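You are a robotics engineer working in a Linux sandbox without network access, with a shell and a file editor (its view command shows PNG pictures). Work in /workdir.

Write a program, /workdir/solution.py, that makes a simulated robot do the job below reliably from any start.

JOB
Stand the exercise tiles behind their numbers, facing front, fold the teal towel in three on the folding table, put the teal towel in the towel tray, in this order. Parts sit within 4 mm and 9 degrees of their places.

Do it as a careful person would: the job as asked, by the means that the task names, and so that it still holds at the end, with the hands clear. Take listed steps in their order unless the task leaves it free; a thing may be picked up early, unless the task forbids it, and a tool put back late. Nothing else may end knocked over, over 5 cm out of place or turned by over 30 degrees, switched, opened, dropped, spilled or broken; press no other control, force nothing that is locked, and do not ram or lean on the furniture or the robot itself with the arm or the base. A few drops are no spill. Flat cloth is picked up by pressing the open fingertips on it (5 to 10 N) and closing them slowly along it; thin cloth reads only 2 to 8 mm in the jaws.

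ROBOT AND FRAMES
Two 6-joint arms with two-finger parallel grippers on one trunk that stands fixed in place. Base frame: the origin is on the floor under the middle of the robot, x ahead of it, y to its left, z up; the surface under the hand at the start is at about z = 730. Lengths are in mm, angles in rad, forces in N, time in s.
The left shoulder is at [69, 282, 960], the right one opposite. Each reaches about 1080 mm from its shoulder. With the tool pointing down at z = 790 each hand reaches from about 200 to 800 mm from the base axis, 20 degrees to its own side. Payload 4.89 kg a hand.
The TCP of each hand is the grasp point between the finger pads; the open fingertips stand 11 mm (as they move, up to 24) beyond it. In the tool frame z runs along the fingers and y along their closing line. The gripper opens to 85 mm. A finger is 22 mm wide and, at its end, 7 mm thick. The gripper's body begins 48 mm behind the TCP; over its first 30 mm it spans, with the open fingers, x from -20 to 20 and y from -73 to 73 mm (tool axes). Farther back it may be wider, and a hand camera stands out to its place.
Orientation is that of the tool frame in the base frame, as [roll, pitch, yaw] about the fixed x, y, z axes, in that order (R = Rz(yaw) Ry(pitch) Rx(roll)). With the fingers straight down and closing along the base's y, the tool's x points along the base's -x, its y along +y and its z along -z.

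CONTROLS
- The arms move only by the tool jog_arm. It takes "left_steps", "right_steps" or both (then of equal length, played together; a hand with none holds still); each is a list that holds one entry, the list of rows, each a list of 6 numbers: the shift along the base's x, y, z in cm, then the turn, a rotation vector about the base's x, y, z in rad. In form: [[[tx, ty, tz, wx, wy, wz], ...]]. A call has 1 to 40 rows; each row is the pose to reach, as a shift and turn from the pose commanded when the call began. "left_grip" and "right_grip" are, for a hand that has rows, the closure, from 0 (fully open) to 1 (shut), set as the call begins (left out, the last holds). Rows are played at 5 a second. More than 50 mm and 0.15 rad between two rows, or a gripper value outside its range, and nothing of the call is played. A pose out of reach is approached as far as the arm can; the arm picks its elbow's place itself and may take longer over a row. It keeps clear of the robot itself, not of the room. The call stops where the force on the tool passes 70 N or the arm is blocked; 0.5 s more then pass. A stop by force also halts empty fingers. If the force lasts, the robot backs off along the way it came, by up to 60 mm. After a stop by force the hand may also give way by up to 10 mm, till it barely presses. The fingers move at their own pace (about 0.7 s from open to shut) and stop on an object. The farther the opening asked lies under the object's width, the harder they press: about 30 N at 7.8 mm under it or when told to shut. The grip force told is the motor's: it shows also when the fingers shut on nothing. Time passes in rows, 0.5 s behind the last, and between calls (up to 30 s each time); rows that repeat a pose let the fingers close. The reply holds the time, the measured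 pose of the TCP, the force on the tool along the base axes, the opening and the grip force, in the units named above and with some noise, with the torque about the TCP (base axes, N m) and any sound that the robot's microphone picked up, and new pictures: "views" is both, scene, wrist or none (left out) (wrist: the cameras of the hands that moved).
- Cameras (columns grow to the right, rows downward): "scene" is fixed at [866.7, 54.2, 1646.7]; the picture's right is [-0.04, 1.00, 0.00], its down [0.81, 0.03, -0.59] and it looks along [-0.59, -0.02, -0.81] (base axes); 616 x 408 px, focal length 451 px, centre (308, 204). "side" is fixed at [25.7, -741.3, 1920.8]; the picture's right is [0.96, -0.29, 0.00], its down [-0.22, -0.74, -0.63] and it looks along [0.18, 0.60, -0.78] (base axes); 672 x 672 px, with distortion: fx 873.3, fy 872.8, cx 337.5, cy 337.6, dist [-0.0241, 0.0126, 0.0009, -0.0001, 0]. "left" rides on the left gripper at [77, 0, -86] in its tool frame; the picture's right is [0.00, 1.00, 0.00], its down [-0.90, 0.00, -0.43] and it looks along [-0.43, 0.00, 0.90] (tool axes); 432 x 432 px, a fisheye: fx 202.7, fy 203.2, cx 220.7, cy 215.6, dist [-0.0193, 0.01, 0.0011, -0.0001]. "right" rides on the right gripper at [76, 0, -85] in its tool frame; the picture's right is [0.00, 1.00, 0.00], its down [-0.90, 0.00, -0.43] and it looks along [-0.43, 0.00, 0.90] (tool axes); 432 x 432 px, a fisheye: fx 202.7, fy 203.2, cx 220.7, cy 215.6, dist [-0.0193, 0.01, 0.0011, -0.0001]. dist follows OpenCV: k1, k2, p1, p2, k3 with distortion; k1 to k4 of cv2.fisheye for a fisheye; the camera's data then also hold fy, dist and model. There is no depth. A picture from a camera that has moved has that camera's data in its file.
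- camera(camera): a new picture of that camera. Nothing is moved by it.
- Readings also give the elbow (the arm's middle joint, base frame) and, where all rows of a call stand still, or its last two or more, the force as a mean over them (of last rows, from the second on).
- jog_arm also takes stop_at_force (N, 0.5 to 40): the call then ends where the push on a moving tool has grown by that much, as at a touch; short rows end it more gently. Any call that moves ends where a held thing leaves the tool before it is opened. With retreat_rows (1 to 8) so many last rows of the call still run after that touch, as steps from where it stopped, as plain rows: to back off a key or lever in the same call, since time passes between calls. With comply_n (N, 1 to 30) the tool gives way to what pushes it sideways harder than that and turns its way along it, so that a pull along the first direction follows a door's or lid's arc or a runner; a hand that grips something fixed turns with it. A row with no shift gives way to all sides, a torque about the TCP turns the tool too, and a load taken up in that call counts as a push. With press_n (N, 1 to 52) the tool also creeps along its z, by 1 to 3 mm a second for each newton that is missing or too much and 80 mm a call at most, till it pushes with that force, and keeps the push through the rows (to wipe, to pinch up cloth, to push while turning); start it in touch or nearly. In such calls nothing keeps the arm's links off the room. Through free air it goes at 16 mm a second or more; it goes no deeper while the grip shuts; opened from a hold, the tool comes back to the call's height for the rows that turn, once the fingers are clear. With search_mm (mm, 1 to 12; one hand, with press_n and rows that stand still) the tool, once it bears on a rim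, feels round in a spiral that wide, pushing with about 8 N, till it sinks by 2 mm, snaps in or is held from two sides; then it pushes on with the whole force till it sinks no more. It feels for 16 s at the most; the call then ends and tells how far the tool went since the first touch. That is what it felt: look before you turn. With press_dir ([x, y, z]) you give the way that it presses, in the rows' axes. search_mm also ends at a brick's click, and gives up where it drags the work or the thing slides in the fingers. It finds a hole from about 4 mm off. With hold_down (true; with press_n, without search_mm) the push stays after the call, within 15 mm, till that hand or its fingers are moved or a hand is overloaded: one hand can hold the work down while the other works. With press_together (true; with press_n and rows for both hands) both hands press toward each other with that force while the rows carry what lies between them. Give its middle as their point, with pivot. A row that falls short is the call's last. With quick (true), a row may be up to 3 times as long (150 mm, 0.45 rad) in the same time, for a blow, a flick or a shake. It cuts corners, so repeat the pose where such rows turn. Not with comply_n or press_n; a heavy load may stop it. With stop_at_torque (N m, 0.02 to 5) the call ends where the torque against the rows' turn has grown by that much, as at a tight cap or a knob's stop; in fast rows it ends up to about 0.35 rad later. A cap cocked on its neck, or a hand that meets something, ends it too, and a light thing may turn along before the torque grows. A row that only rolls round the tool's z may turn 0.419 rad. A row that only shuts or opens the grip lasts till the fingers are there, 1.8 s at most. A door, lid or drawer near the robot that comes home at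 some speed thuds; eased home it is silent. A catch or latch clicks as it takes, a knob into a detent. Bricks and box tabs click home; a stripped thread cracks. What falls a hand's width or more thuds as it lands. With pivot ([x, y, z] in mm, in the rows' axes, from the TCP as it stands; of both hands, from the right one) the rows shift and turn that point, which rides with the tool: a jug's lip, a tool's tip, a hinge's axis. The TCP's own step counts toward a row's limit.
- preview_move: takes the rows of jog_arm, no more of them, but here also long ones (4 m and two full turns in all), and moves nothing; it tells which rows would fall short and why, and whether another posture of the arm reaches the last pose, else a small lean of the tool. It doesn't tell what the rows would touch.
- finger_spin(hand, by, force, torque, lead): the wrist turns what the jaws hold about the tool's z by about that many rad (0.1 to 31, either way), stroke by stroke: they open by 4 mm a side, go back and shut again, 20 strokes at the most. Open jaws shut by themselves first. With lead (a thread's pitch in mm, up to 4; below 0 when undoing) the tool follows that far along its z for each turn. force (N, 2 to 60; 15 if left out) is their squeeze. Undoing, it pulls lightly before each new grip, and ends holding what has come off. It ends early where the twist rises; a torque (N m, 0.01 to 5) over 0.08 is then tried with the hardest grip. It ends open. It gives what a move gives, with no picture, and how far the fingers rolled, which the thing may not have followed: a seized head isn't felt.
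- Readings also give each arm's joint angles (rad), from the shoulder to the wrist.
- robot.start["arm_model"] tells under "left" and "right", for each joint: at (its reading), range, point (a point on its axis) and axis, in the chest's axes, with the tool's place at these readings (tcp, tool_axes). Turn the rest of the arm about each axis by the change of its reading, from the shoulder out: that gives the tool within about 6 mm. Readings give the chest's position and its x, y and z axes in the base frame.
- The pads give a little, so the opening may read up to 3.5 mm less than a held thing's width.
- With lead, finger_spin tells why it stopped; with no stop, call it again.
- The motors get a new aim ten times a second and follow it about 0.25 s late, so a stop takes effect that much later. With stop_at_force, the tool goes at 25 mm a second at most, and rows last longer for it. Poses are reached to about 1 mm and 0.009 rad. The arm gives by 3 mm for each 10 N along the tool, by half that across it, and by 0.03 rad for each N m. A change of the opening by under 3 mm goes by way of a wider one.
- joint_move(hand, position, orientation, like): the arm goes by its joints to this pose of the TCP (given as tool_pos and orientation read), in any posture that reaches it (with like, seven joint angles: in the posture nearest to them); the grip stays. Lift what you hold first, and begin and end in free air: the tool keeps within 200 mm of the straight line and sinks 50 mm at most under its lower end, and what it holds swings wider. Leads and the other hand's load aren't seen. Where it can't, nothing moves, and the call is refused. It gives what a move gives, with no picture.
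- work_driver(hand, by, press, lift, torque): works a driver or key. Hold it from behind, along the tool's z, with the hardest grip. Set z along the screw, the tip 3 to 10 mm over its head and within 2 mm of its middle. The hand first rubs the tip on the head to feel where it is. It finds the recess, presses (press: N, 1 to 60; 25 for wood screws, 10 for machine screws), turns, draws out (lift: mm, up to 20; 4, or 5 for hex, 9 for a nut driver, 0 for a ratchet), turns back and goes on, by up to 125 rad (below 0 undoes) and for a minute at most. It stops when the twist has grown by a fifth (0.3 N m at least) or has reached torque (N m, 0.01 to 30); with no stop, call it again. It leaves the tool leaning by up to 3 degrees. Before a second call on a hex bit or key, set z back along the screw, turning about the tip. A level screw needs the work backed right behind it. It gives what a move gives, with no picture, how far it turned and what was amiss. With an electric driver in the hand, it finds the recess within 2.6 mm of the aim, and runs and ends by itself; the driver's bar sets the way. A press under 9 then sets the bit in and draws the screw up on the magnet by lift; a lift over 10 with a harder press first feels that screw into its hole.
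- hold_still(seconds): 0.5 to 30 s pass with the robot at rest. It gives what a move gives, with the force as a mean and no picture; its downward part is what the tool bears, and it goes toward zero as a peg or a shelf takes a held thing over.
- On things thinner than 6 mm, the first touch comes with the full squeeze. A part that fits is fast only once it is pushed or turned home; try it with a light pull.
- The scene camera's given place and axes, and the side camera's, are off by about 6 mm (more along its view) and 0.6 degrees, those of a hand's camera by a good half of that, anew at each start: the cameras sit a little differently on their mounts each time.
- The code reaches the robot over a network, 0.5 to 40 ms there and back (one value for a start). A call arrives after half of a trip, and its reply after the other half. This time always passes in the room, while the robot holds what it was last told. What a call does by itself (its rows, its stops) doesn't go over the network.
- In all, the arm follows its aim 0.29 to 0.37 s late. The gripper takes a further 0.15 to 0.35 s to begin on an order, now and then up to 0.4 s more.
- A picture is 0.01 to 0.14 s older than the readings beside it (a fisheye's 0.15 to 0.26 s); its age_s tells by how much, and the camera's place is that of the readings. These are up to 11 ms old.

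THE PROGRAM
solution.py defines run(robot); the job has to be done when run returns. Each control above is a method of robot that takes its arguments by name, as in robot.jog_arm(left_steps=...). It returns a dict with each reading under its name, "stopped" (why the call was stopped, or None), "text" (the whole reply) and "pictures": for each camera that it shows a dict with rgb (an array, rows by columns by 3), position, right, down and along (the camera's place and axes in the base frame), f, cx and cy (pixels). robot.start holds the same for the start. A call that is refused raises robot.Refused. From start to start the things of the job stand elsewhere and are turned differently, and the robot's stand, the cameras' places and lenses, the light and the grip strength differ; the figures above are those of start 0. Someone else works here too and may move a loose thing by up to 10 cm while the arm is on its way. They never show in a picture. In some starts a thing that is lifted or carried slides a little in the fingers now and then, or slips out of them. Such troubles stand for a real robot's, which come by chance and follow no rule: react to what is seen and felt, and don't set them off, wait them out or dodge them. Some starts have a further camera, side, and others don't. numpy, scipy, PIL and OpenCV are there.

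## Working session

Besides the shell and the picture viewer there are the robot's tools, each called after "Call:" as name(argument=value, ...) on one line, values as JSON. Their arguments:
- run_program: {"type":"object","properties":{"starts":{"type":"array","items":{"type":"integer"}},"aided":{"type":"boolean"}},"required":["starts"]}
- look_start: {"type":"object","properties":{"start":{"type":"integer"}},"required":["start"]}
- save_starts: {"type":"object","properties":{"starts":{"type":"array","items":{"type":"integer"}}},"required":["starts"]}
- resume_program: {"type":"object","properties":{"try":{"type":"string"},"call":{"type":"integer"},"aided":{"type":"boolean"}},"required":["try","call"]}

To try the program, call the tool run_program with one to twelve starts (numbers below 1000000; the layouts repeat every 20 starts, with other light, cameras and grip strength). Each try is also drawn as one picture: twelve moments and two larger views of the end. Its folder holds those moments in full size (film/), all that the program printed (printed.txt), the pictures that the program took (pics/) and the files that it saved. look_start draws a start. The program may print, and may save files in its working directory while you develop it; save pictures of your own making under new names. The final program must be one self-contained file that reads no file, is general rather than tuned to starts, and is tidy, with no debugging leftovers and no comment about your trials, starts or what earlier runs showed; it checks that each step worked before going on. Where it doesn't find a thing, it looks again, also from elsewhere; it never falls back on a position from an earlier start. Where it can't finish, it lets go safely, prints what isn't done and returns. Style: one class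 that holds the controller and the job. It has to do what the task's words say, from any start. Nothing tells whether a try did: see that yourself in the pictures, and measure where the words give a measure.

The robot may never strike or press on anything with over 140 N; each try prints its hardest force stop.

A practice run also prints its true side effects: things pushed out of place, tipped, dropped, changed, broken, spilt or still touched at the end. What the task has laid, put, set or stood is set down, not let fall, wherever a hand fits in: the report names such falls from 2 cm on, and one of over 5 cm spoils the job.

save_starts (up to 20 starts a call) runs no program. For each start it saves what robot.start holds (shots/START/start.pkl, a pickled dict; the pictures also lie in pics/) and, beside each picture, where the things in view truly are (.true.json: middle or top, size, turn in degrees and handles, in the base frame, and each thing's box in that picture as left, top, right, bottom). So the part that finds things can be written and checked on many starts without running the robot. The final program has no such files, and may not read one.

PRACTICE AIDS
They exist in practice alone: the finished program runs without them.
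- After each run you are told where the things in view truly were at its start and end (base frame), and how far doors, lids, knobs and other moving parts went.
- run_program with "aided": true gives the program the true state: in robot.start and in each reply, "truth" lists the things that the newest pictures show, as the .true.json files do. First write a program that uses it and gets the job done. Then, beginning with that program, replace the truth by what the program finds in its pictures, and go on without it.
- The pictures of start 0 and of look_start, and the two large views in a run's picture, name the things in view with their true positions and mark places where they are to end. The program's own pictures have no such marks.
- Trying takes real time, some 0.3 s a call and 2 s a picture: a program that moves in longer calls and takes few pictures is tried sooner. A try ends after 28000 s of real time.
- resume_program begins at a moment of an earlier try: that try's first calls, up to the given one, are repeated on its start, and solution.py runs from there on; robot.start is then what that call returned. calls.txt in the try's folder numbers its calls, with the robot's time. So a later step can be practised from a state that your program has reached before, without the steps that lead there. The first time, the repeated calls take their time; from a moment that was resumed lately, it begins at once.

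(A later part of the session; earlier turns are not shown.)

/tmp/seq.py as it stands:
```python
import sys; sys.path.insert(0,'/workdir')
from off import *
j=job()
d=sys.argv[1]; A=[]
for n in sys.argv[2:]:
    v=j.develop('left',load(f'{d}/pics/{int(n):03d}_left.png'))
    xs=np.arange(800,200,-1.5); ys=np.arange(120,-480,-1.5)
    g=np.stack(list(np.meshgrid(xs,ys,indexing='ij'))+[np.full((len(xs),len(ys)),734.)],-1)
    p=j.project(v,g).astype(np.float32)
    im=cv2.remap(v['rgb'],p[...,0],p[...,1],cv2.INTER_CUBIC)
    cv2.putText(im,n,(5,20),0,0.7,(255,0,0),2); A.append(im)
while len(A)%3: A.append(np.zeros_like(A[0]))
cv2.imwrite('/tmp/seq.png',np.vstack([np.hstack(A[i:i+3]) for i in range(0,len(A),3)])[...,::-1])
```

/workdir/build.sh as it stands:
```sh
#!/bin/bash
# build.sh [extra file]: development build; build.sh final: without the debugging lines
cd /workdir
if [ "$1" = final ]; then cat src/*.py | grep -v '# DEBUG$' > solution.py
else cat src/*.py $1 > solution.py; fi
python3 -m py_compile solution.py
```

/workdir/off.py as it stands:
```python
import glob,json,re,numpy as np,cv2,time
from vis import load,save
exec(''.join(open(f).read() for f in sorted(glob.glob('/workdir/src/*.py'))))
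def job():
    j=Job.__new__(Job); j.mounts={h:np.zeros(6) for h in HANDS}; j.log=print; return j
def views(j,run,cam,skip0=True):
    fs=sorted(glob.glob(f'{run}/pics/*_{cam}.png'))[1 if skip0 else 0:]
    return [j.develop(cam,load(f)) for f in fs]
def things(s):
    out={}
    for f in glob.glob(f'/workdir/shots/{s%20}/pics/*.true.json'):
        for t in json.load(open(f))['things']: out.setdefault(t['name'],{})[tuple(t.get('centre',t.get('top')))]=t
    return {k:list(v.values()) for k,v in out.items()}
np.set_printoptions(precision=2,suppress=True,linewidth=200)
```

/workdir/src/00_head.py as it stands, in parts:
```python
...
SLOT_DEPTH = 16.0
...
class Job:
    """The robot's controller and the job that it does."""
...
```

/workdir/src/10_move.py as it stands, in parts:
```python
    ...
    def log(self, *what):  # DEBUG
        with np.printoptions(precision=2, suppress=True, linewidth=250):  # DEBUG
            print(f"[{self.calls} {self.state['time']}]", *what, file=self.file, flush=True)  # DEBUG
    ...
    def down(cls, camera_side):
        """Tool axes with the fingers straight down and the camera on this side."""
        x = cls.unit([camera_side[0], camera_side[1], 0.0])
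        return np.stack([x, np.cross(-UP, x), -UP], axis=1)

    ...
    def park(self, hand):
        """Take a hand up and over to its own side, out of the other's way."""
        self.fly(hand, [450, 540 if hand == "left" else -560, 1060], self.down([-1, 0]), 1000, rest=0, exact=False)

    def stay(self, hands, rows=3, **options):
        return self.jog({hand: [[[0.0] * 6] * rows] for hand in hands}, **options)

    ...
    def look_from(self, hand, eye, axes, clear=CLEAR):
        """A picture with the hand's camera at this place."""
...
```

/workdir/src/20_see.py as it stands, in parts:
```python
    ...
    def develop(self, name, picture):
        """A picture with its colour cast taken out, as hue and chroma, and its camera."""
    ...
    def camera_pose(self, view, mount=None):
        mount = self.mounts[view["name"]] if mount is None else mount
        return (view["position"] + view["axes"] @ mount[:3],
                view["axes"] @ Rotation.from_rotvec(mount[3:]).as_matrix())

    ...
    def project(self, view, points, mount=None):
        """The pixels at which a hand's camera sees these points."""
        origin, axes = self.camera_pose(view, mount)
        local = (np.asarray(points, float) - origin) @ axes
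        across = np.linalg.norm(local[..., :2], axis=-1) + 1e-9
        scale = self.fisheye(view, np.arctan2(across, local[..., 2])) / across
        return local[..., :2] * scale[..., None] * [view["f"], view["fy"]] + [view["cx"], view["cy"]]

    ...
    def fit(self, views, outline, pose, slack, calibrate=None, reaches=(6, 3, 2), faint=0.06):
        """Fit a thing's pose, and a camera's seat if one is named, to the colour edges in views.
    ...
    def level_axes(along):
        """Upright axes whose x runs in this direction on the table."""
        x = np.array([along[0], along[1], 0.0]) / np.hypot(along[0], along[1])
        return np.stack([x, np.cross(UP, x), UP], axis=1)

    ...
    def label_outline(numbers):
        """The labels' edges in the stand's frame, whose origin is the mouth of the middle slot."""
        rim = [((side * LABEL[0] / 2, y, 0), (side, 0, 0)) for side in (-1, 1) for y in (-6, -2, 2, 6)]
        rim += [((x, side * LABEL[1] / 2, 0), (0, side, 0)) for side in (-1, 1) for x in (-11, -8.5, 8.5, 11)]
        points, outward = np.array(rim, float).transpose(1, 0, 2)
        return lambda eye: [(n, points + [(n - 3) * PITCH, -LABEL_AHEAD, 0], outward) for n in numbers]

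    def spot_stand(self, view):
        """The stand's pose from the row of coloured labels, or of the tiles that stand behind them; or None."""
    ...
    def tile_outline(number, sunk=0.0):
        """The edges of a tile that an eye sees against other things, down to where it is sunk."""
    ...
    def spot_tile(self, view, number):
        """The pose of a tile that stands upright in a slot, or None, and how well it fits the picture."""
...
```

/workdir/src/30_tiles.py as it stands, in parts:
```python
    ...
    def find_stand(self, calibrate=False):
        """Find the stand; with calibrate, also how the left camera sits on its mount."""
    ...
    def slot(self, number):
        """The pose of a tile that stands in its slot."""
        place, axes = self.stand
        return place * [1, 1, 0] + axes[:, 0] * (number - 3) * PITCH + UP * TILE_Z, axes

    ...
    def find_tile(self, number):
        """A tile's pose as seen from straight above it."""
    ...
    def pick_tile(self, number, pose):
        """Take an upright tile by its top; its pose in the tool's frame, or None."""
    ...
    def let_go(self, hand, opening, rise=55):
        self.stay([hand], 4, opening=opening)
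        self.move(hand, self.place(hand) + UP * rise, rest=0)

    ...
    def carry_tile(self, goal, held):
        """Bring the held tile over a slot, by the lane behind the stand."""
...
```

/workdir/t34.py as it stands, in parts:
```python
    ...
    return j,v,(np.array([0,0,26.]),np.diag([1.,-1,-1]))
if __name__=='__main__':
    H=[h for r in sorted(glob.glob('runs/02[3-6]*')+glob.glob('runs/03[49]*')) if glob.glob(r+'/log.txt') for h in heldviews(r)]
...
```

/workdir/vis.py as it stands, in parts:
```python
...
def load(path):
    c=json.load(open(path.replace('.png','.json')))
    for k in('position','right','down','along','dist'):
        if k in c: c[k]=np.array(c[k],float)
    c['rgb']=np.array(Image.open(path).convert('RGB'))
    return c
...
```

```bash
cd /workdir; cat > /tmp/m.py <<'E'
import sys,cv2,numpy as np
d=sys.argv[1]; A=[]
for n in sys.argv[2:]:
    im=cv2.imread(f'{d}/pics/{int(n):03d}_left.png'); cv2.putText(im,n,(5,20),0,0.7,(0,0,255),2); A.append(im)
while len(A)%4: A.append(np.zeros_like(A[0]))
cv2.imwrite('/tmp/m.png',np.vstack([np.hstack(A[i:i+4]) for i in range(0,len(A),4)]))
E
python3 /tmp/m.py runs/044_start2163 26 40 42 54 56 66 68 76 80 82 85 105 124 163 203 205; cat devlib.py | head -60; cat empty.py; grep -n DEBUG src/*.py | cut -c1-220
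```

```text
import numpy as np, pickle, time
from scipy.spatial.transform import Rotation as Rot
DOWN=np.array([[-1,0,0],[0,1,0],[0,0,-1.]])
def Rz(a): return Rot.from_euler('z',a,degrees=True).as_matrix()
def Ry(a): return Rot.from_euler('y',a,degrees=True).as_matrix()
def Rx(a): return Rot.from_euler('x',a,degrees=True).as_matrix()
class Dev:
    def __init__(s,robot):
        s.r=robot; s.last=robot.start; s.n=0
    def pos(s,h): return np.array(s.last[h+'_tool_pos'],float)
    def rot(s,h): return Rot.from_euler('xyz',s.last[h+'_orientation']).as_matrix()
    def call(s,name='jog_arm',**k):
        r=getattr(s.r,name)(**k); s.n+=1
        if 'left_tool_pos' in r:
            s.last=r
            hs=[h for h in('left','right') if h+'_steps' in k] or ['left','right']
            print(s.n,'t',r['time'],*[f"| {h[0]} {r[h+'_tool_pos']} F{r.get(h+'_mean force',r[h+'_force'])} w{r[h+'_grip_width']} g{r[h+'_grasp_force']}" for h in hs],(r["stopped"] or "")[:110],
              [l for l in r["text"].split("\n") if not l.startswith(("left","right","chest","time","stopped in row"))] or '')
        return r
    def path(s,paths,step=40,hold=2,**k):
        """paths: {hand:[(p,R),...]} same number of waypoints"""
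        hs=list(paths); rows={h:[] for h in hs}
        cur={h:(s.pos(h),s.rot(h)) for h in hs}
        for i in range(len(paths[hs[0]])):
            tg={}
            for h in hs:
                p,R=paths[h][i]; tg[h]=(np.array(p,float),cur[h][1] if R is None else R)
            n=max(int(max(1,np.ceil(np.linalg.norm(tg[h][0]-cur[h][0])/step),np.ceil(Rot.from_matrix(tg[h][1]@cur[h][1].T).magnitude()/.13))) for h in hs)
            for h in hs:
                w=Rot.from_matrix(tg[h][1]@cur[h][1].T).as_rotvec()
                for j in range(1,n+1):
                    rows[h].append((cur[h][0]+(tg[h][0]-cur[h][0])*j/n,Rot.from_rotvec(w*j/n).as_matrix()@cur[h][1]))
            cur=tg
        for h in hs: rows[h]+=[rows[h][-1]]*hold
        N=len(rows[hs[0]]); views=k.pop('views',None)
        base={h:(s.pos(h),s.rot(h)) for h in hs}
        for a in range(0,N,40):
            kk=dict(k)
            for h in hs:
                kk[h+'_steps']=[[[float(v) for v in np.r_[(p-base[h][0])/10,Rot.from_matrix(R@base[h][1].T).as_rotvec()]] for p,R in rows[h][a:a+40]]]
                base[h]=rows[h][min(a+39,N-1)]
            if views and a+40>=N: kk['views']=views
            r=s.call(**kk)
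            if r['stopped']: break
        return r
    def go(s,h,p,R=None,grip=None,**k):
        if grip is not None: k[h+'_grip']=grip
        return s.path({h:[(p,R)]},**k)
    def still(s,h,n=3,grip=None,**k):
        for hh in ([h] if isinstance(h,str) else h):
            k[hh+'_steps']=[[[0.]*6]*n]
            if grip is not None: k[hh+'_grip']=grip
        return s.call(**k)
    def cam(s,c):
        r=s.r.camera(camera=c); s.n+=1
        for t in r.get('truth',[]):
            if t['name']=='teal towel': print('   ',c,{k:v for k,v in t.items() if k not in('name','box')})
        return r['pictures'][c]
    def towel(s,c='scene'):
        r=s.r.camera(camera=c); s.n+=1

src/10_move.py:26:        self.calls, self.file = 0, open("log.txt", "w")  # DEBUG
src/10_move.py:28:    def log(self, *what):  # DEBUG
src/10_move.py:29:        with np.printoptions(precision=2, suppress=True, linewidth=250):  # DEBUG
src/10_move.py:30:            print(f"[{self.calls} {self.state['time']}]", *what, file=self.file, flush=True)  # DEBUG
src/10_move.py:31: # DEBUG
src/10_move.py:32:    def snap(self, name, camera="scene"):  # DEBUG
src/10_move.py:33:        if not self.robot.start.get("truth"):  # DEBUG
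src/10_move.py:34:            return  # DEBUG
src/10_move.py:35:        self.calls += 1  # DEBUG
src/10_move.py:36:        truth = self.robot.camera(camera=camera).get("truth", [])  # DEBUG
src/10_move.py:37:        self.log("snap", name, *[(np.array(t["own_corners"]).astype(int).tolist(), t["top_z"], t["lies_open"]) for t in truth if t["name"] == "teal towel"])  # DEBUG
src/10_move.py:38: # DEBUG
src/10_move.py:39:    def mark(self, name):  # DEBUG
src/10_move.py:40:        import pickle, base64  # DEBUG
src/10_move.py:41:        keep = {k: v for k, v in vars(self).items() if k not in ("robot", "state", "file", "mask", "truth")}  # DEBUG
src/10_move.py:42:        open("marks.txt", "a").write(f"{name} {self.calls} {base64.b64encode(pickle.dumps(keep)).decode()}\n")  # DEBUG
src/10_move.py:43:        self.log("mark", name)  # DEBUG
src/10_move.py:44: # DEBUG
src/10_move.py:130:        self.calls += 1  # DEBUG
src/10_move.py:131:        self.log("  jog", *[f"{h[0]} {self.place(h)} F{self.force(h)} w{self.opening(h)} g{self.state[h + '_grasp_force']}" for h in steps], (self.state["stopped"] or "")[:150], *[l[:170] for l in self
src/10_move.py:208:        self.calls += 1  # DEBUG
src/10_move.py:210:        self.log("  preview", text[:300])  # DEBUG
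src/10_move.py:215:        self.calls += 1  # DEBUG
src/10_move.py:217:        self.truth = reply.get("truth", [])  # DEBUG
src/10_move.py:218:        self.log("  look", hand, *[f"{t['name']} {t.get('own_corners', t['centre'])} {t.get('yaw', '')} {t.get('tilt', '')};" for t in self.truth if t["name"] in getattr(self, "watch", ())])  # DEBUG
src/20_see.py:142:        self.rms = np.sqrt(np.mean(np.minimum(misses(x) ** 2, 1))), x[6] * 0.3  # DEBUG
src/30_tiles.py:28:            self.log("stand", pose[0], pose[1][:, 0], share, self.mounts["left"] * [1, 1, 1, 57, 57, 57])  # DEBUG
src/30_tiles.py:60:            self.log("tile", number + 1, pose and pose[0], share)  # DEBUG
src/30_tiles.py:80:        self.log("check", seen[0] - pose[0], share)  # DEBUG
src/30_tiles.py:124:            self.shares = getattr(self, "shares", ())[-1:] + (share,)  # DEBUG
src/30_tiles.py:127:        self.seen = seen  # DEBUG
src/30_tiles.py:128:        self.log("held", seen[0] - held[0], Rotation.from_matrix(seen[1] @ held[1].T).as_rotvec()[1] * 57, share, "at", pose[0], [(t["centre"], t["tilt"]) for t in self.truth if t["name"] == "exercise
src/30_tiles.py:151:            self.log("   gap", gap(), push)  # DEBUG
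src/30_tiles.py:160:        self.log("in", gap())  # DEBUG
src/30_tiles.py:174:            self.log("over slot", number + 1, "stand", (stand[0] - self.stand[0]) @ stand[1], share)  # DEBUG
src/30_tiles.py:194:        self.log("faces", front, back)  # DEBUG
src/30_tiles.py:213:            self.log("stands", number + 1, (pose[0] - self.slot(number)[0]) @ pose[1], Rotation.from_matrix(pose[1] @ self.stand[1].T).as_rotvec() * 57, round(share, 2), round(self.print_on(views[1], 
src/30_tiles.py:232:                self.log("SLIPPED", __import__("sys").exc_info()[1])  # DEBUG
src/40_cloth_see.py:14:        self.mask = mask  # DEBUG
src/40_cloth_see.py:87:        self.log("still there", *[cv2.erode(wrong, np.ones((k, k))).sum() for k in (1, 3, 5, 7)])  # DEBUG
src/40_cloth_see.py:98:        self.log("flap", np.median(np.max(back[:, None] * (dark >= 0.7 * dark.max(0)), axis=0)), size, np.median(dark.max(0)))  # DEBUG
src/40_cloth_see.py:115:        self.log("tray?", best, score)  # DEBUG
src/40_cloth_see.py:116:        self.tray_score = score  # DEBUG
src/40_cloth_see.py:127:        self.log("front", MAP_ORIGIN[0] + MAP_CELL * (steps + 0.5), rise[steps] / rise.max(), np.sort(rise[rise == maximum_filter1d(rise, 9)] / rise.max())[::-1][:5])  # DEBUG
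src/50_towel.py:18:                    self.log("tray", self.tray, "front", self.front)  # DEBUG
src/50_towel.py:32:                self.log("towel", *self.box(outline), round(self.area(outline)), round(self.area(outline) / self.box(outline)[2].prod(), 3))  # DEBUG
src/50_towel.py:35:                        self.log("cut", cut[len(cut) // 2], len(cut))  # DEBUG
src/50_towel.py:60:        self.log("corners", *[(c["tip"].round().tolist(), round(float(c["flaw"]), 1)) for c in corners], sorted(round(float(rating(p)), 1) for p in pairs)[:3])  # DEBUG
src/50_towel.py:114:        if not all(self.has_room(*bite) for bite in bites.values()): self.log("no room")  # DEBUG
src/50_towel.py:133:        self.snap("pinched")  # DEBUG
src/50_towel.py:152:        self.snap("released")  # DEBUG
src/50_towel.py:162:        self.log("hang", spot, bites, twist, span)  # DEBUG
src/50_towel.py:198:        self.log("span", span)  # DEBUG
src/50_towel.py:199:        self.snap("hanging")  # DEBUG
src/50_towel.py:232:                self.log("fetch", hand, bite)  # DEBUG
src/50_towel.py:314:            self.o = outline; self.mark(f"step{_}")  # DEBUG
src/50_towel.py:315:            self.log("STEP", _, "stage", stage, "effort", effort, "slack", slack)  # DEBUG
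src/50_towel.py:335:                self.log("missed reach")  # DEBUG
src/50_towel.py:338:                self.log("missed", __import__("sys").exc_info()[1])  # DEBUG
src/50_towel.py:341:                self.log("slipped", __import__("sys").exc_info()[1])  # DEBUG
src/60_main.py:23:            self.log(__import__("traceback").format_exc())  # DEBUG
```

View /tmp/m.png

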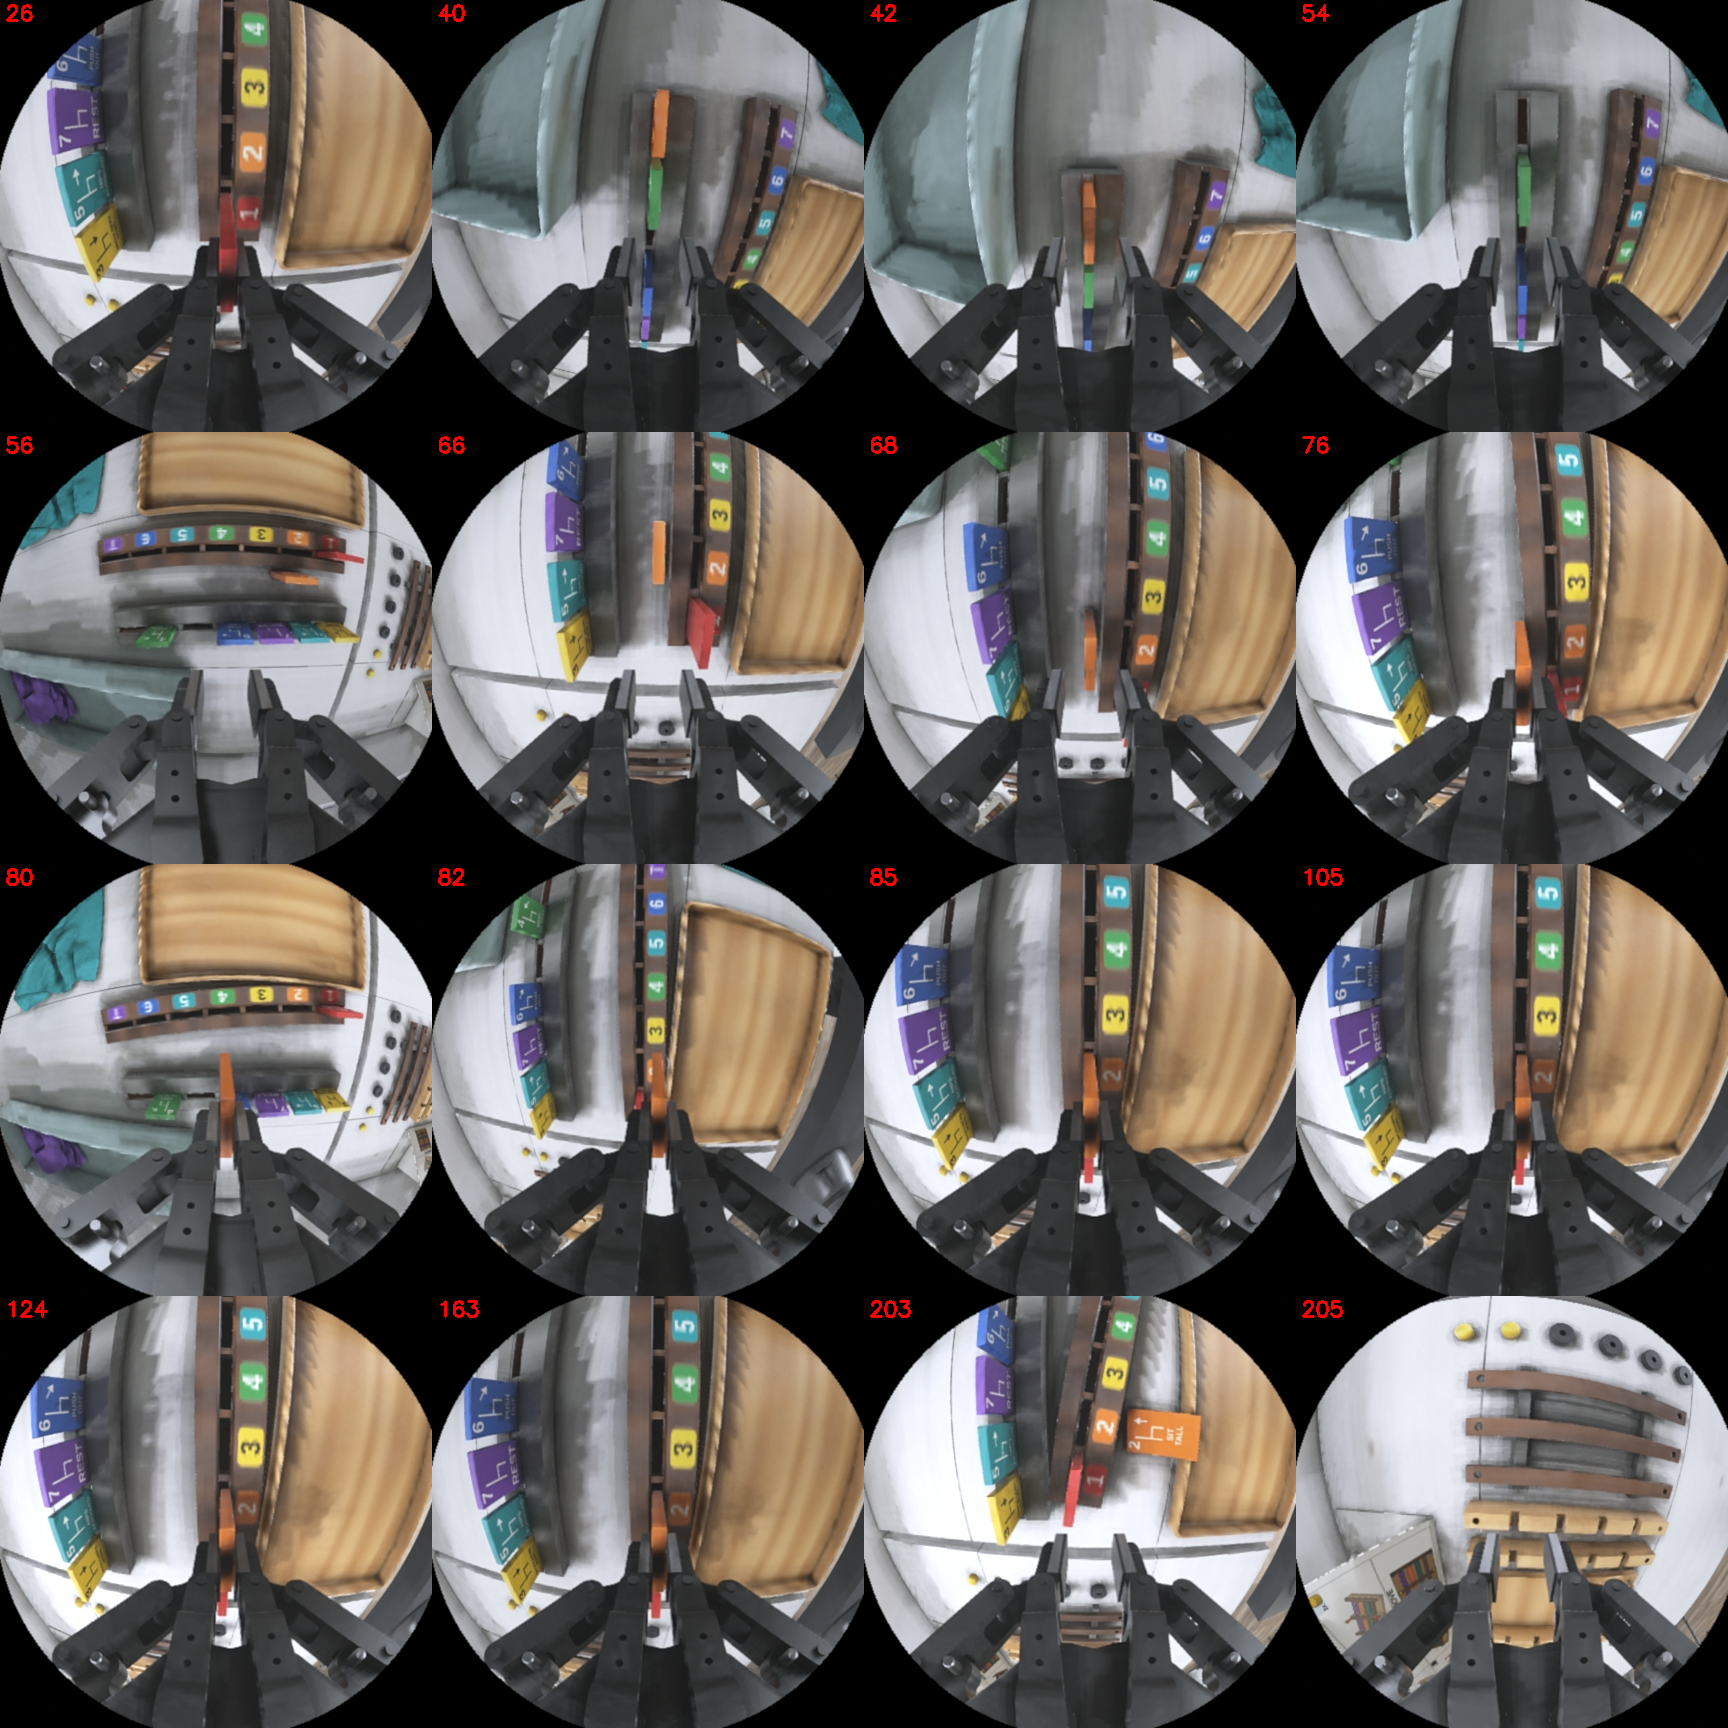

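```bash
cd /workdir; ls runs/044_start2087/pics/*_left.png | xargs -n1 basename | cut -c1-3 | tr '\n' ' '; echo;  awk '{printf "%s:%s ", $2,substr($4,1,1)}' runs/044_start2087/calls.txt | cut -c1-1800; sed -n 1,60p inj.py; cat x9.py | head -50
```

```text
000 003 006 008 011 013 016 018 026 040 042 050 065 067 075 091 106 109 116 130 132 139 154 156 163 177 179 186 197 199 201 204 206 208 213 230 232 238 247 249 254 270 272 274 277 282 298 300 302 304 322 324 326 328 333 351 353 355 357 364 381 383 385 387 394 409 411 416 432 434 438 449 451 453 457 471 473 475 477 479 
2.5:j 4.3:j 4.3:c 8.0:j 8.1:c 12.4:j 12.4:c 14.2:j 14.2:c 18.0:j 18.0:c 20.8:j 20.8:c 22.4:j 22.4:c 25.4:j 26.7:j 28.9:j 30.1:j 34.0:j 34.0:c 35.8:j 37.9:j 39.2:j 40.6:j 42.0:j 43.5:j 45.3:j 47.1:j 48.2:j 51.0:j 51.0:c 53.3:j 53.3:c 56.3:j 57.6:j 59.8:j 61.0:j 65.3:j 65.3:c 67.2:j 68.5:j 69.7:j 70.9:j 72.2:j 73.6:j 75.1:j 76.7:j 78.5:j 79.5:j 82.0:j 82.0:c 83.6:j 83.6:c 86.6:j 87.9:j 90.1:j 91.4:j 94.6:j 94.6:c 96.5:j 98.6:j 99.9:j 101.3:j 102.8:j 104.2:j 105.7:j 107.1:j 108.5:j 110.0:j 111.0:j 112.7:j 112.7:c 114.8:j 116.5:j 117.8:j 119.2:j 120.7:j 122.1:j 123.5:j 125.0:j 126.4:j 128.5:j 129.5:j 131.6:j 131.6:c 133.2:j 133.2:c 136.2:j 137.5:j 139.7:j 140.9:j 143.8:j 143.8:c 145.6:j 147.1:j 148.3:j 149.6:j 151.0:j 152.4:j 153.9:j 155.2:j 157.1:j 158.1:j 160.7:j 160.8:c 162.4:j 162.4:c 165.2:j 166.5:j 168.7:j 169.9:j 173.6:j 173.6:c 175.5:j 177.4:j 178.7:j 180.1:j 181.6:j 183.0:j 184.4:j 185.9:j 187.3:j 189.4:j 190.4:j 192.9:j 192.9:c 194.5:j 194.5:c 197.5:j 198.8:j 201.0:j 202.3:j 205.3:j 205.3:c 207.2:j 209.0:j 210.2:j 211.7:j 213.1:j 214.6:j 216.0:j 217.3:j 219.1:j 220.2:j 223.0:j 223.0:c 224.7:j 224.7:c 227.7:j 228.9:j 231.2:j 232.4:j 236.4:j 236.4:c 238.3:j 240.1:j 241.4:j 242.8:j 244.2:j 245.7:j 247.5:j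 248.6:j 252.4:j 252.4:c 254.4:j 254.4:c 257.6:j 257.6:c 260.2:j 260.2:c 263.5:j 263.5:c 265.7:j 265.7:c 266.0:p 266.1:p 271.3:j 273.1:j 273.1:c 277.0:j 279.6:j 281.4:j 287.5:j 289.1:j 294.4:j 297.1:j 305.7:j 308.2:j 310.2:j 312.3:j 316.0:j 320.1:j 320.1:c 322.2:j 322.3:c 322.6:p 322.6:p 325.9:j 327.9:j 327.9:c 331.6:j 334.3:j 337.5:j 340.1:j 342.3:j 345.8:j 350.0:j 350.0:c 352.2:j 352.2:c 352.5:p 352.5:p 355.6:j 357.6:j 357.6:c 361.3:j 364.0:j 365.8:j 371.9:j 373.5:j 378.8:j 380.4:j 389.0:j 391.4:j 393.5:j 395.5:j 399.2:j 403.2:j 403.2:c 405.4:j 405.4:c 408.1:j 408.
import inspect
class Faulty(Job):
    plan = None
    def jog(self, steps, opening=None, **options):
        names = [f.function for f in inspect.stack()]
        if self.plan and opening is None and self.plan[0] in names and not (self.plan[0] == "lay_out" and "hang" in names) and all(self.holds(h) for h in HANDS):
            where, nth, share, hands, stops = self.plan
            self.seen = getattr(self, "seen", 0) + 1
            if self.seen == nth:
                self.plan = None
                k = max(int(len(next(iter(steps.values()))[0]) * share), 1)
                Job.jog(self, {h: [r[0][:k]] for h, r in steps.items()}, **options)
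                self.log("INJECT", where, nth, hands)
                self.stay(hands, 3, opening=30); self.stay(hands, 4, opening=0); self.snap("injected")
                if stops: return "stopped: the held thing left the tool"
                rest = {}
                for h, r in steps.items():
                    b = np.array(r[0][k - 1])
                    rest[h] = [[np.r_[np.array(x[:3]) - b[:3], (Rotation.from_rotvec(x[3:]) * Rotation.from_rotvec(b[3:]).inv()).as_rotvec()].tolist() for x in r[0][k:]]]
                return Job.jog(self, rest, **options)
        return Job.jog(self, steps, opening, **options)
    def stand_tiles(self):
        self.park("right")
        view = self.find_stand(calibrate=True)
        for n in range(7):
            p, _ = self.spot_tile(view, n)
            if p is not None: self.side = min(self.side, p[0][1] - PITCH / 2 - 5)
    def stray_tiles(self): return []
def layout(robot):
    c = [t["centre"][:2] for t in robot.start["truth"] if t["name"] == "exercise stand"][0]
    return int(np.argmin(np.linalg.norm(np.array(LAYOUTS) - c, axis=1)))
L, R, B = ["left"], ["right"], ["left", "right"]
def run(robot):
    j = Faulty(robot); j.plan = PLANS[layout(robot)]; j.log("PLAN", j.plan); j.run()
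def run(robot):
    j = Job(robot)
    for k in range(3):
        j.stay(HANDS, 4, opening=0)
        print([(j.opening(h), j.state[h + "_grasp_force"]) for h in HANDS], j.state["time"])
```

View /workdir/runs/044_start2087/film.png

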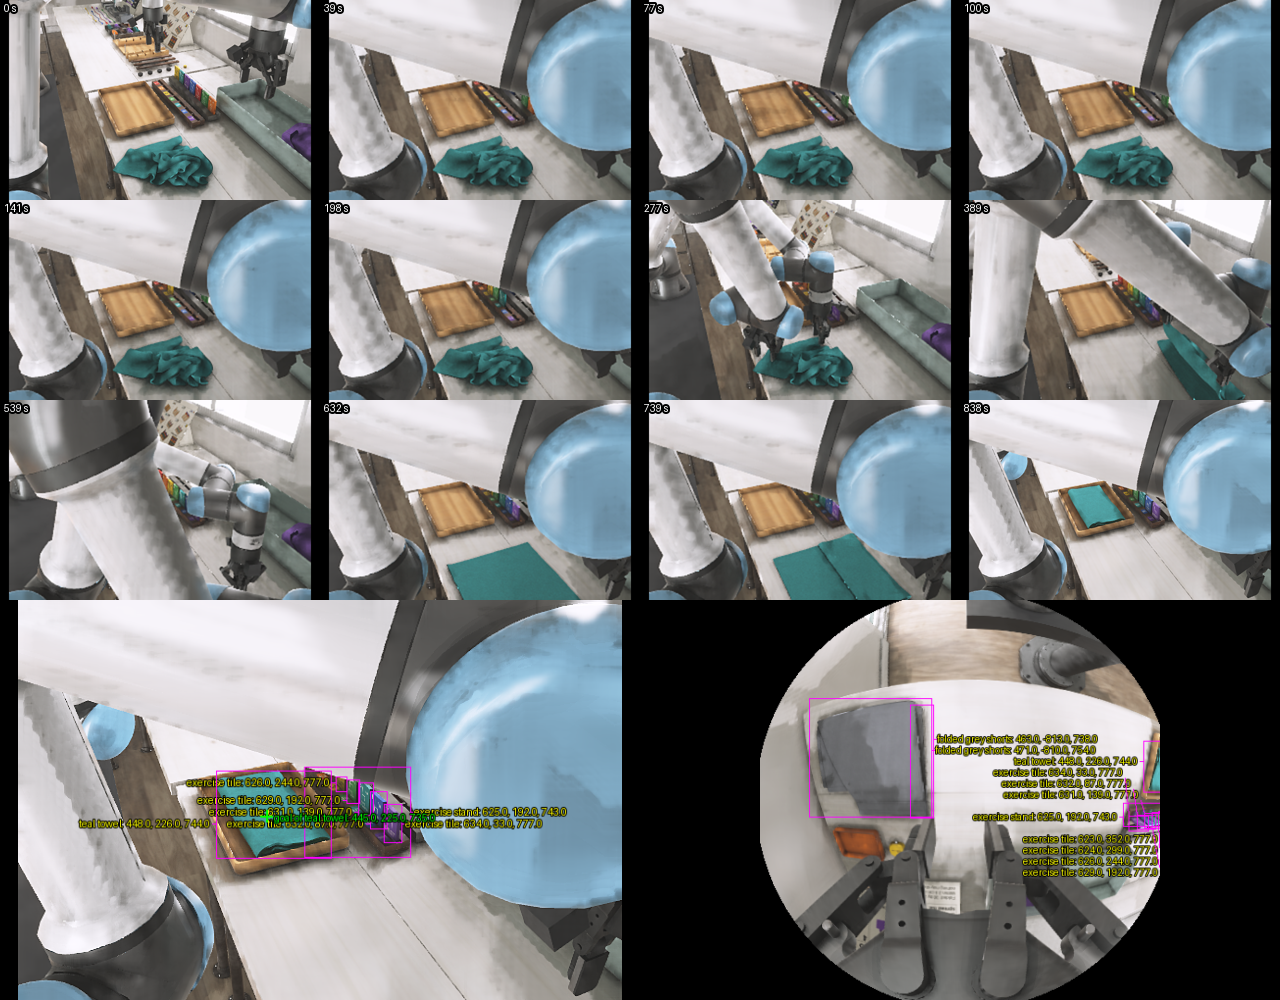

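```bash
cd /workdir; sed -i 's/np.arange(800,200,-1.5); ys=np.arange(120,-480,-1.5)/np.arange(900,250,-2.); ys=np.arange(200,-560,-2.)/; s/len(A)%3/len(A)%4/; s/A\[i:i+3\]/A[i:i+4]/; s/len(A),3)/len(A),4)/' /tmp/seq.py; python3 /tmp/seq.py runs/044_start2087 208 232 249 272 302 324 353 383 411 434 451 473
```

```text
(no output)
```

View /tmp/seq.png

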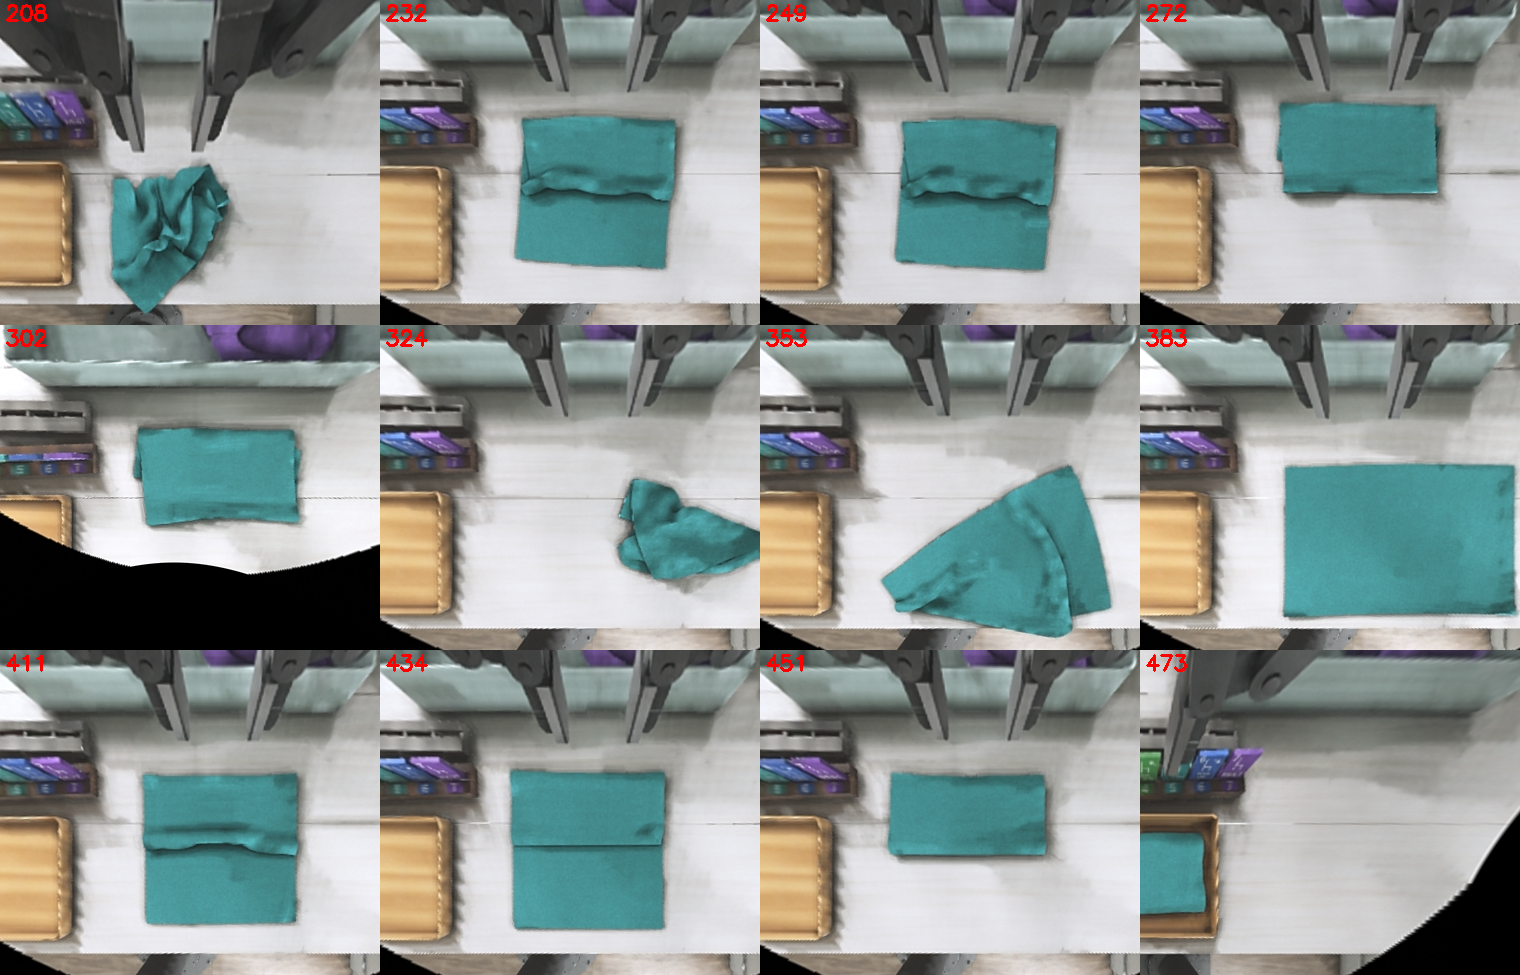

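```bash
cd /workdir; cat > t40.py <<'E'
from off import *
j=job()
def calib(j,d):
    fs=sorted(glob.glob(d+'/pics/*_left.png'))[1:]
    vs=[j.develop('left',load(f)) for f in fs[:5]]
    j.mounts['left']=np.zeros(6)
    rough=j.spot_stand(vs[-1]) or j.spot_stand(vs[0])
    j.stand,share=j.fit(vs,j.label_outline(range(7)),rough,[10,10,0.5,0.001,0.001,0.05],'left',(8,4,2,2))
    j.tiles={}
    return fs
def face(j,v,pose,k=5):
    place,axes=pose
    side=np.sign((j.camera_pose(v)[0]-place)@axes[:,1])
    g=np.array([[(x,side*4,z) for x in np.arange(-25,25,1/k)] for z in np.arange(40,-40,-1/k)])
    p=j.project(v,place+g@axes.T).astype(np.float32)
    return cv2.remap(v['rgb'],p[...,0],p[...,1],cv2.INTER_CUBIC)
if __name__=='__main__':
    d='runs/044_start2163'; fs=calib(j,d)
    v=j.develop('left',load(d+'/pics/203_left.png'))
    ax=np.array([[0,-1,0],[0,0,-1],[1,0,0.]]).T
    pose,share=j.fit([v],j.tile_outline(1),(np.array([460,239,758.]),ax),[10,10,10,.2,.2,.2],reaches=(12,8,4,2))
    print(pose,share)
    A=[face(j,v,pose)]
    d='runs/043_start1023'; fs=calib(j,d)
    v=j.develop('left',load(fs[-1]))
    for n in range(7):
        pose,share=j.fit([j.develop('left',load(fs[-2])),v],j.tile_outline(n,SLOT_DEPTH),j.slot(n),[3,2,3,.03,.03,.03],reaches=(5,3,2))
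        A.append(face(j,v,pose))
    im=np.hstack(A).copy()
    for z in range(-30,31,10): cv2.line(im,(0,200-5*z),(8,200-5*z),(0,0,0)); cv2.putText(im,str(z),(8,204-5*z),0,.35,(0,0,0))
    for x in range(-20,21,10): cv2.line(im,(125+5*x,0),(125+5*x,8),(0,0,0))
    cv2.imwrite('/tmp/f.png',im[...,::-1])
E
python3 t40.py; cat ed.py; cat layouts.py | head -c 600; python3 - <<'E'
import pickle
s=pickle.load(open('/workdir/shots/0/start.pkl','rb'))
print([ (j['range']) for j in s['arm_model']['left']['joints']] if 'joints' in s['arm_model']['left'] else s['arm_model']['left'])
E
```

```text
(array([464.37, 229.3 , 755.06]), array([[ 0.05, -0.37,  0.93],
       [-1.  , -0.05,  0.04],
       [ 0.03, -0.93, -0.37]])) 0.4375
def sub(f,a,b):
    f='/workdir/src/'+f; s=open(f).read(); assert s.count(a)==1,(f,a,s.count(a)); open(f,'w').write(s.replace(a,b))
def cut(f,a,b,new=''):
    """replace from marker a up to marker b (None: the end)"""
    f='/workdir/src/'+f; s=open(f).read(); i=s.index(a); k=len(s) if b is None else s.index(b,i+1); open(f,'w').write(s[:i]+new+s[k:])
LAYOUTS = [[517, 91], [521, 149], [592, 14], [513, 123], [510, 55], [520, 167], [521, 139], [625, 194], [566, 155], [512, 173], [528, -19], [539, -2], [525, 190], [516, 255], [517, 223], [533, 212], [628, 86], [574, 25], [527, 274], [514, 265]]
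{'at': [-0.06423, 0.23667, 0.0, 1.56853, 1.80554, 1.57045, -0.06405], 'range': [[-2.96706, 2.96706], [-1.65806, 1.95477], [0.0, 0.0], [0.03491, 2.86234], [-1.15192, 4.76475], [-2.96706, 2.96706], [-3.05433, 3.05433]], 'point': [[60.0, 420.0, 0.0], [68.9, 282.3, 0.0], [68.9, 282.3, 0.0], [159.9, 419.4, 413.1], [540.4, 443.9, 322.0], [548.6, 317.1, 322.0], [648.4, 323.5, 222.1]], 'axis': [[0.0, 0.0, -1.0], [-0.0642, 0.9979, 0.0], [0.0, 0.0, 0.0], [-0.0642, 0.9979, 0.0], [0.0642, -0.9979, 0.0], [0.9979, 0.0642, 0.0002], [-0.0003, 0.0003, 1.0]], 'slides': [False, False, False, False, False, False, False], 'tcp': [648.4, 323.5, 80.0], 'tool_axes': [[-1.0, -0.0002, -0.0003], [-0.0002, 1.0, -0.0003], [0.0003, -0.0003, -1.0]]}
```

View /tmp/f.png

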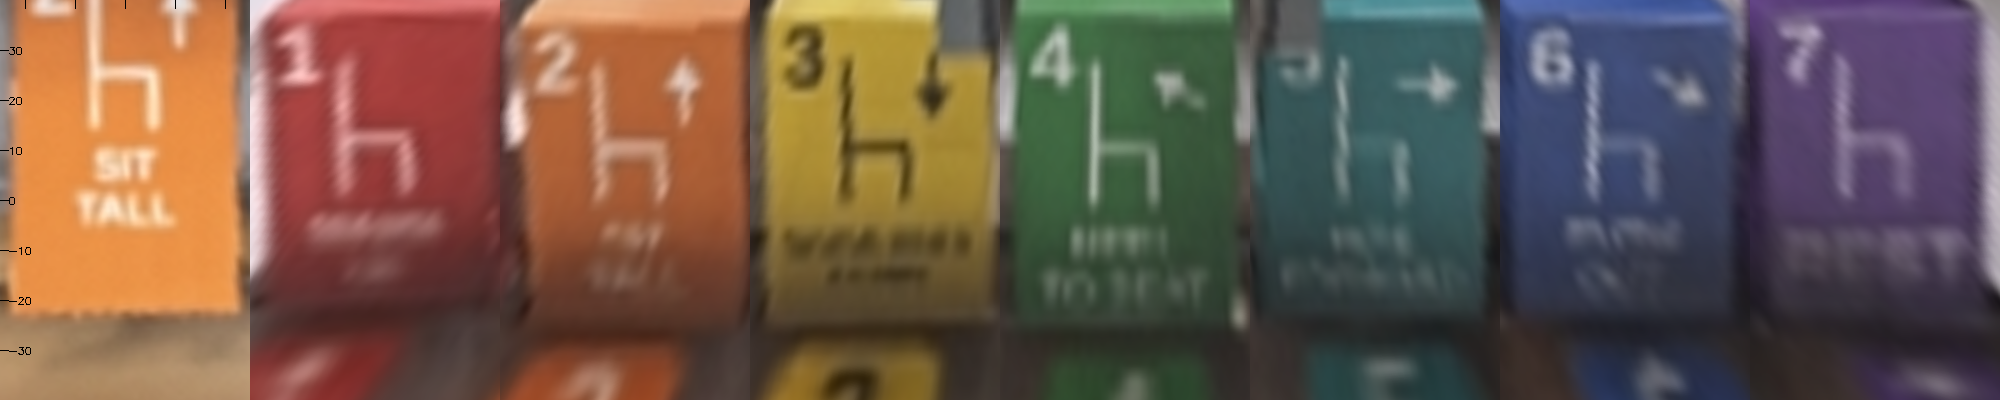

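```bash
cd /workdir; cat > t41.py <<'E'
from t40 import *
import sys
from multiprocessing import Pool
def one(d):
    fs=calib(j,d); out=[]
    P=[load(f) for f in fs]
    for f,a,b in zip(fs,P,P[1:]):
        if abs(a['position'][2]-950)<3 and abs(b['position'][2]-934)<3 and np.linalg.norm((a['position']-b['position'])[:2])<100:
            va,vb=j.develop('left',a),j.develop('left',b)
            for n in range(7):
                j.tiles={n:(None,j.level_axes(-va['axes'][:,1]))}
                pose,share=j.spot_tile(va,n)
                if pose is not None and np.linalg.norm((pose[0]-a['position'])[:2])<25:
                    p1,s1=j.fit([va,vb],j.tile_outline(n,68),pose,[3,3,6,.001,.001,.05],reaches=(9,4,2))
                    p2,s2=j.fit([va,vb],j.tile_outline(n,SLOT_DEPTH),pose,[3,3,6,.001,.001,.05],reaches=(9,4,2))
                    out.append((d[-4:],f[-12:-9],n,(p1[0]-pose[0])@pose[1],s1,(p2[0]-pose[0])@pose[1],s2))
    return out
R=sum(Pool(4).map(one,sorted(glob.glob('runs/04[34]_start*'))),[])
z1=np.array([r[3][2] for r in R]); z2=np.array([r[5][2] for r in R])
print(len(R),np.percentile(z1,[0,1,5,50,95,99,100]),np.percentile(z2,[0,1,5,50,95,99,100]))
for r in R:
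    if abs(r[3][2])>2.2 or abs(r[5][2])>2.2 or r[4]<.6: print(*r)
E
time python3 t41.py
```

```text
158 [-11.09  -3.1   -2.23  -0.83   0.3    0.79   1.18] [-11.05  -2.72  -2.3   -0.88   0.06   0.22   0.32]
1090 038 1 [-0.04  0.12 -2.15] 0.9375 [-0.04  0.09 -2.31] 1.0
1090 058 2 [ 0.02  0.11 -2.79] 0.921875 [ 0.01  0.13 -2.62] 0.8
1219 066 2 [-0.07  0.37 -2.02] 0.890625 [-0.    0.3  -2.44] 0.75
2022 062 2 [ 0.02 -0.01 -1.99] 0.9375 [ 0.03 -0.04 -2.23] 0.8333333333333334
2022 109 4 [ 0.03 -0.18 -2.3 ] 0.90625 [ 0.02 -0.16 -1.94] 0.8
2066 016 0 [ 0.01 -0.17 -2.21] 0.9375 [-0.01 -0.14 -2.13] 0.8333333333333334
2066 060 2 [ 0.15  0.08 -2.22] 0.9375 [ 0.13  0.08 -2.06] 0.8333333333333334
2087 016 0 [ 0.01 -0.2  -3.02] 0.890625 [-0.04 -0.16 -2.3 ] 0.8166666666666667
2109 037 1 [ 0.08 -0.02 -2.53] 0.9375 [ 0.09 -0.05 -2.39] 0.9333333333333333
2109 061 2 [ 0.04  0.03 -3.2 ] 0.9375 [ 0.03  0.01 -2.84] 0.8166666666666667
2109 085 3 [-0.03  0.09 -2.2 ] 0.9375 [-0.05  0.09 -2.47] 0.9166666666666666
2163 066 1 [ -1.1   -0.26 -11.09] 0.9375 [ -1.1   -0.28 -11.05] 0.9615384615384616
2210 016 0 [-0.07 -0.15 -2.31] 0.9375 [-0.07 -0.14 -2.28] 0.8333333333333334
2210 066 2 [ 0.17  0.09 -2.35] 0.9375 [ 0.14  0.07 -2.38] 0.8333333333333334
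real	1m16.905s
user	2m29.177s
sys	0m0.795s
```

```bash
cd /workdir; cat > x10.py <<'E'
import inspect, json
class Dropper(Job):
    drop = None
    def jog(self, steps, opening=None, **options):
        names = [f.function for f in inspect.stack()]
        if self.drop is not None and "carry_tile" in names and "move" not in names:
            share, self.drop = self.drop, None
            rows = steps["left"][0]
            k = int(np.clip(round((len(rows) - 3) * share) - 1, 0, len(rows) - 3))
            if k: Job.jog(self, {"left": [rows[:k]]}, **options)
            b = np.array(rows[k - 1]) if k else np.zeros(6)
            rest = [np.r_[np.array(x[:3]) - b[:3], (Rotation.from_rotvec(x[3:]) * Rotation.from_rotvec(b[3:]).inv()).as_rotvec()].tolist() for x in rows[k:k + 4]]
            self.log("INJECT", share, k, len(rows))
            Job.jog(self, {"left": [rest]}, opening=13)
            self.stay(["left"], 3, opening=0)
            return "stopped: the held thing left the tool"
        return Job.jog(self, steps, opening, **options)
E
cat x10.py - > x11.py <<'E'
def run(robot):
    j = Dropper(robot); rng = np.random.default_rng(int(abs(robot.start["left_force"][0] * 1000) + abs(robot.start["left_tool_pos"][0] * 10)))
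    j.park("right"); view = j.find_stand(calibrate=True)
    for n in range(7):
        p, _ = j.spot_tile(view, n)
        if p is not None: j.tiles[n] = p
    out = []
    for n in rng.permutation(7)[:3]:
        n = int(n)
        try:
            pose = j.find_tile(n); held = j.pick_tile(n, pose)
            if held is None: continue
            j.drop = rng.uniform(0, 1.05)
            try: j.carry_tile(j.slot(n), held)
            except j.Slipped: pass
            j.let_go("left", 28)
            here = j.place("left")
            v = j.look_from("left", (here[0] - 50, here[1], 1040), j.down([-1, 0]))
            ts = [t for t in j.truth if t["name"] == "exercise tile"]
            t = max(ts, key=lambda t: abs(t["centre"][2] - 777) + abs(t.get("tilt", 0)) - np.hypot(*(np.array(t["centre"]) - here)[:2]) / 30 - 100 * any(np.linalg.norm(np.array(t["centre"]) - o["truth"]["centre"]) < 3 for o in out))
            vs = [v] + [j.look_from("left", (t["centre"][0] + dx, t["centre"][1] + dy, 955), j.down(side)) for dx, dy, side in ((0, 130, (-1, 0)), (0, -130, (-1, 0)), (130, 0, (0, -1)), (-130, 0, (0, -1)))]
            print(n + 1, t["centre"], t.get("yaw"), t.get("tilt"))
            out.append(dict(n=n, truth=t, here=here, stand=j.stand, mount=j.mounts["left"], views=[{k: w[k] for k in ("rgb", "position", "right", "down", "along", "f", "fy", "cx", "cy", "dist")} for w in vs]))
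        except j.Failed as e: print("failed", n + 1, e)
    __import__("pickle").dump(out, open("drops.pkl", "wb"))
E
./build.sh x11.py
```

```text
(no output)
```

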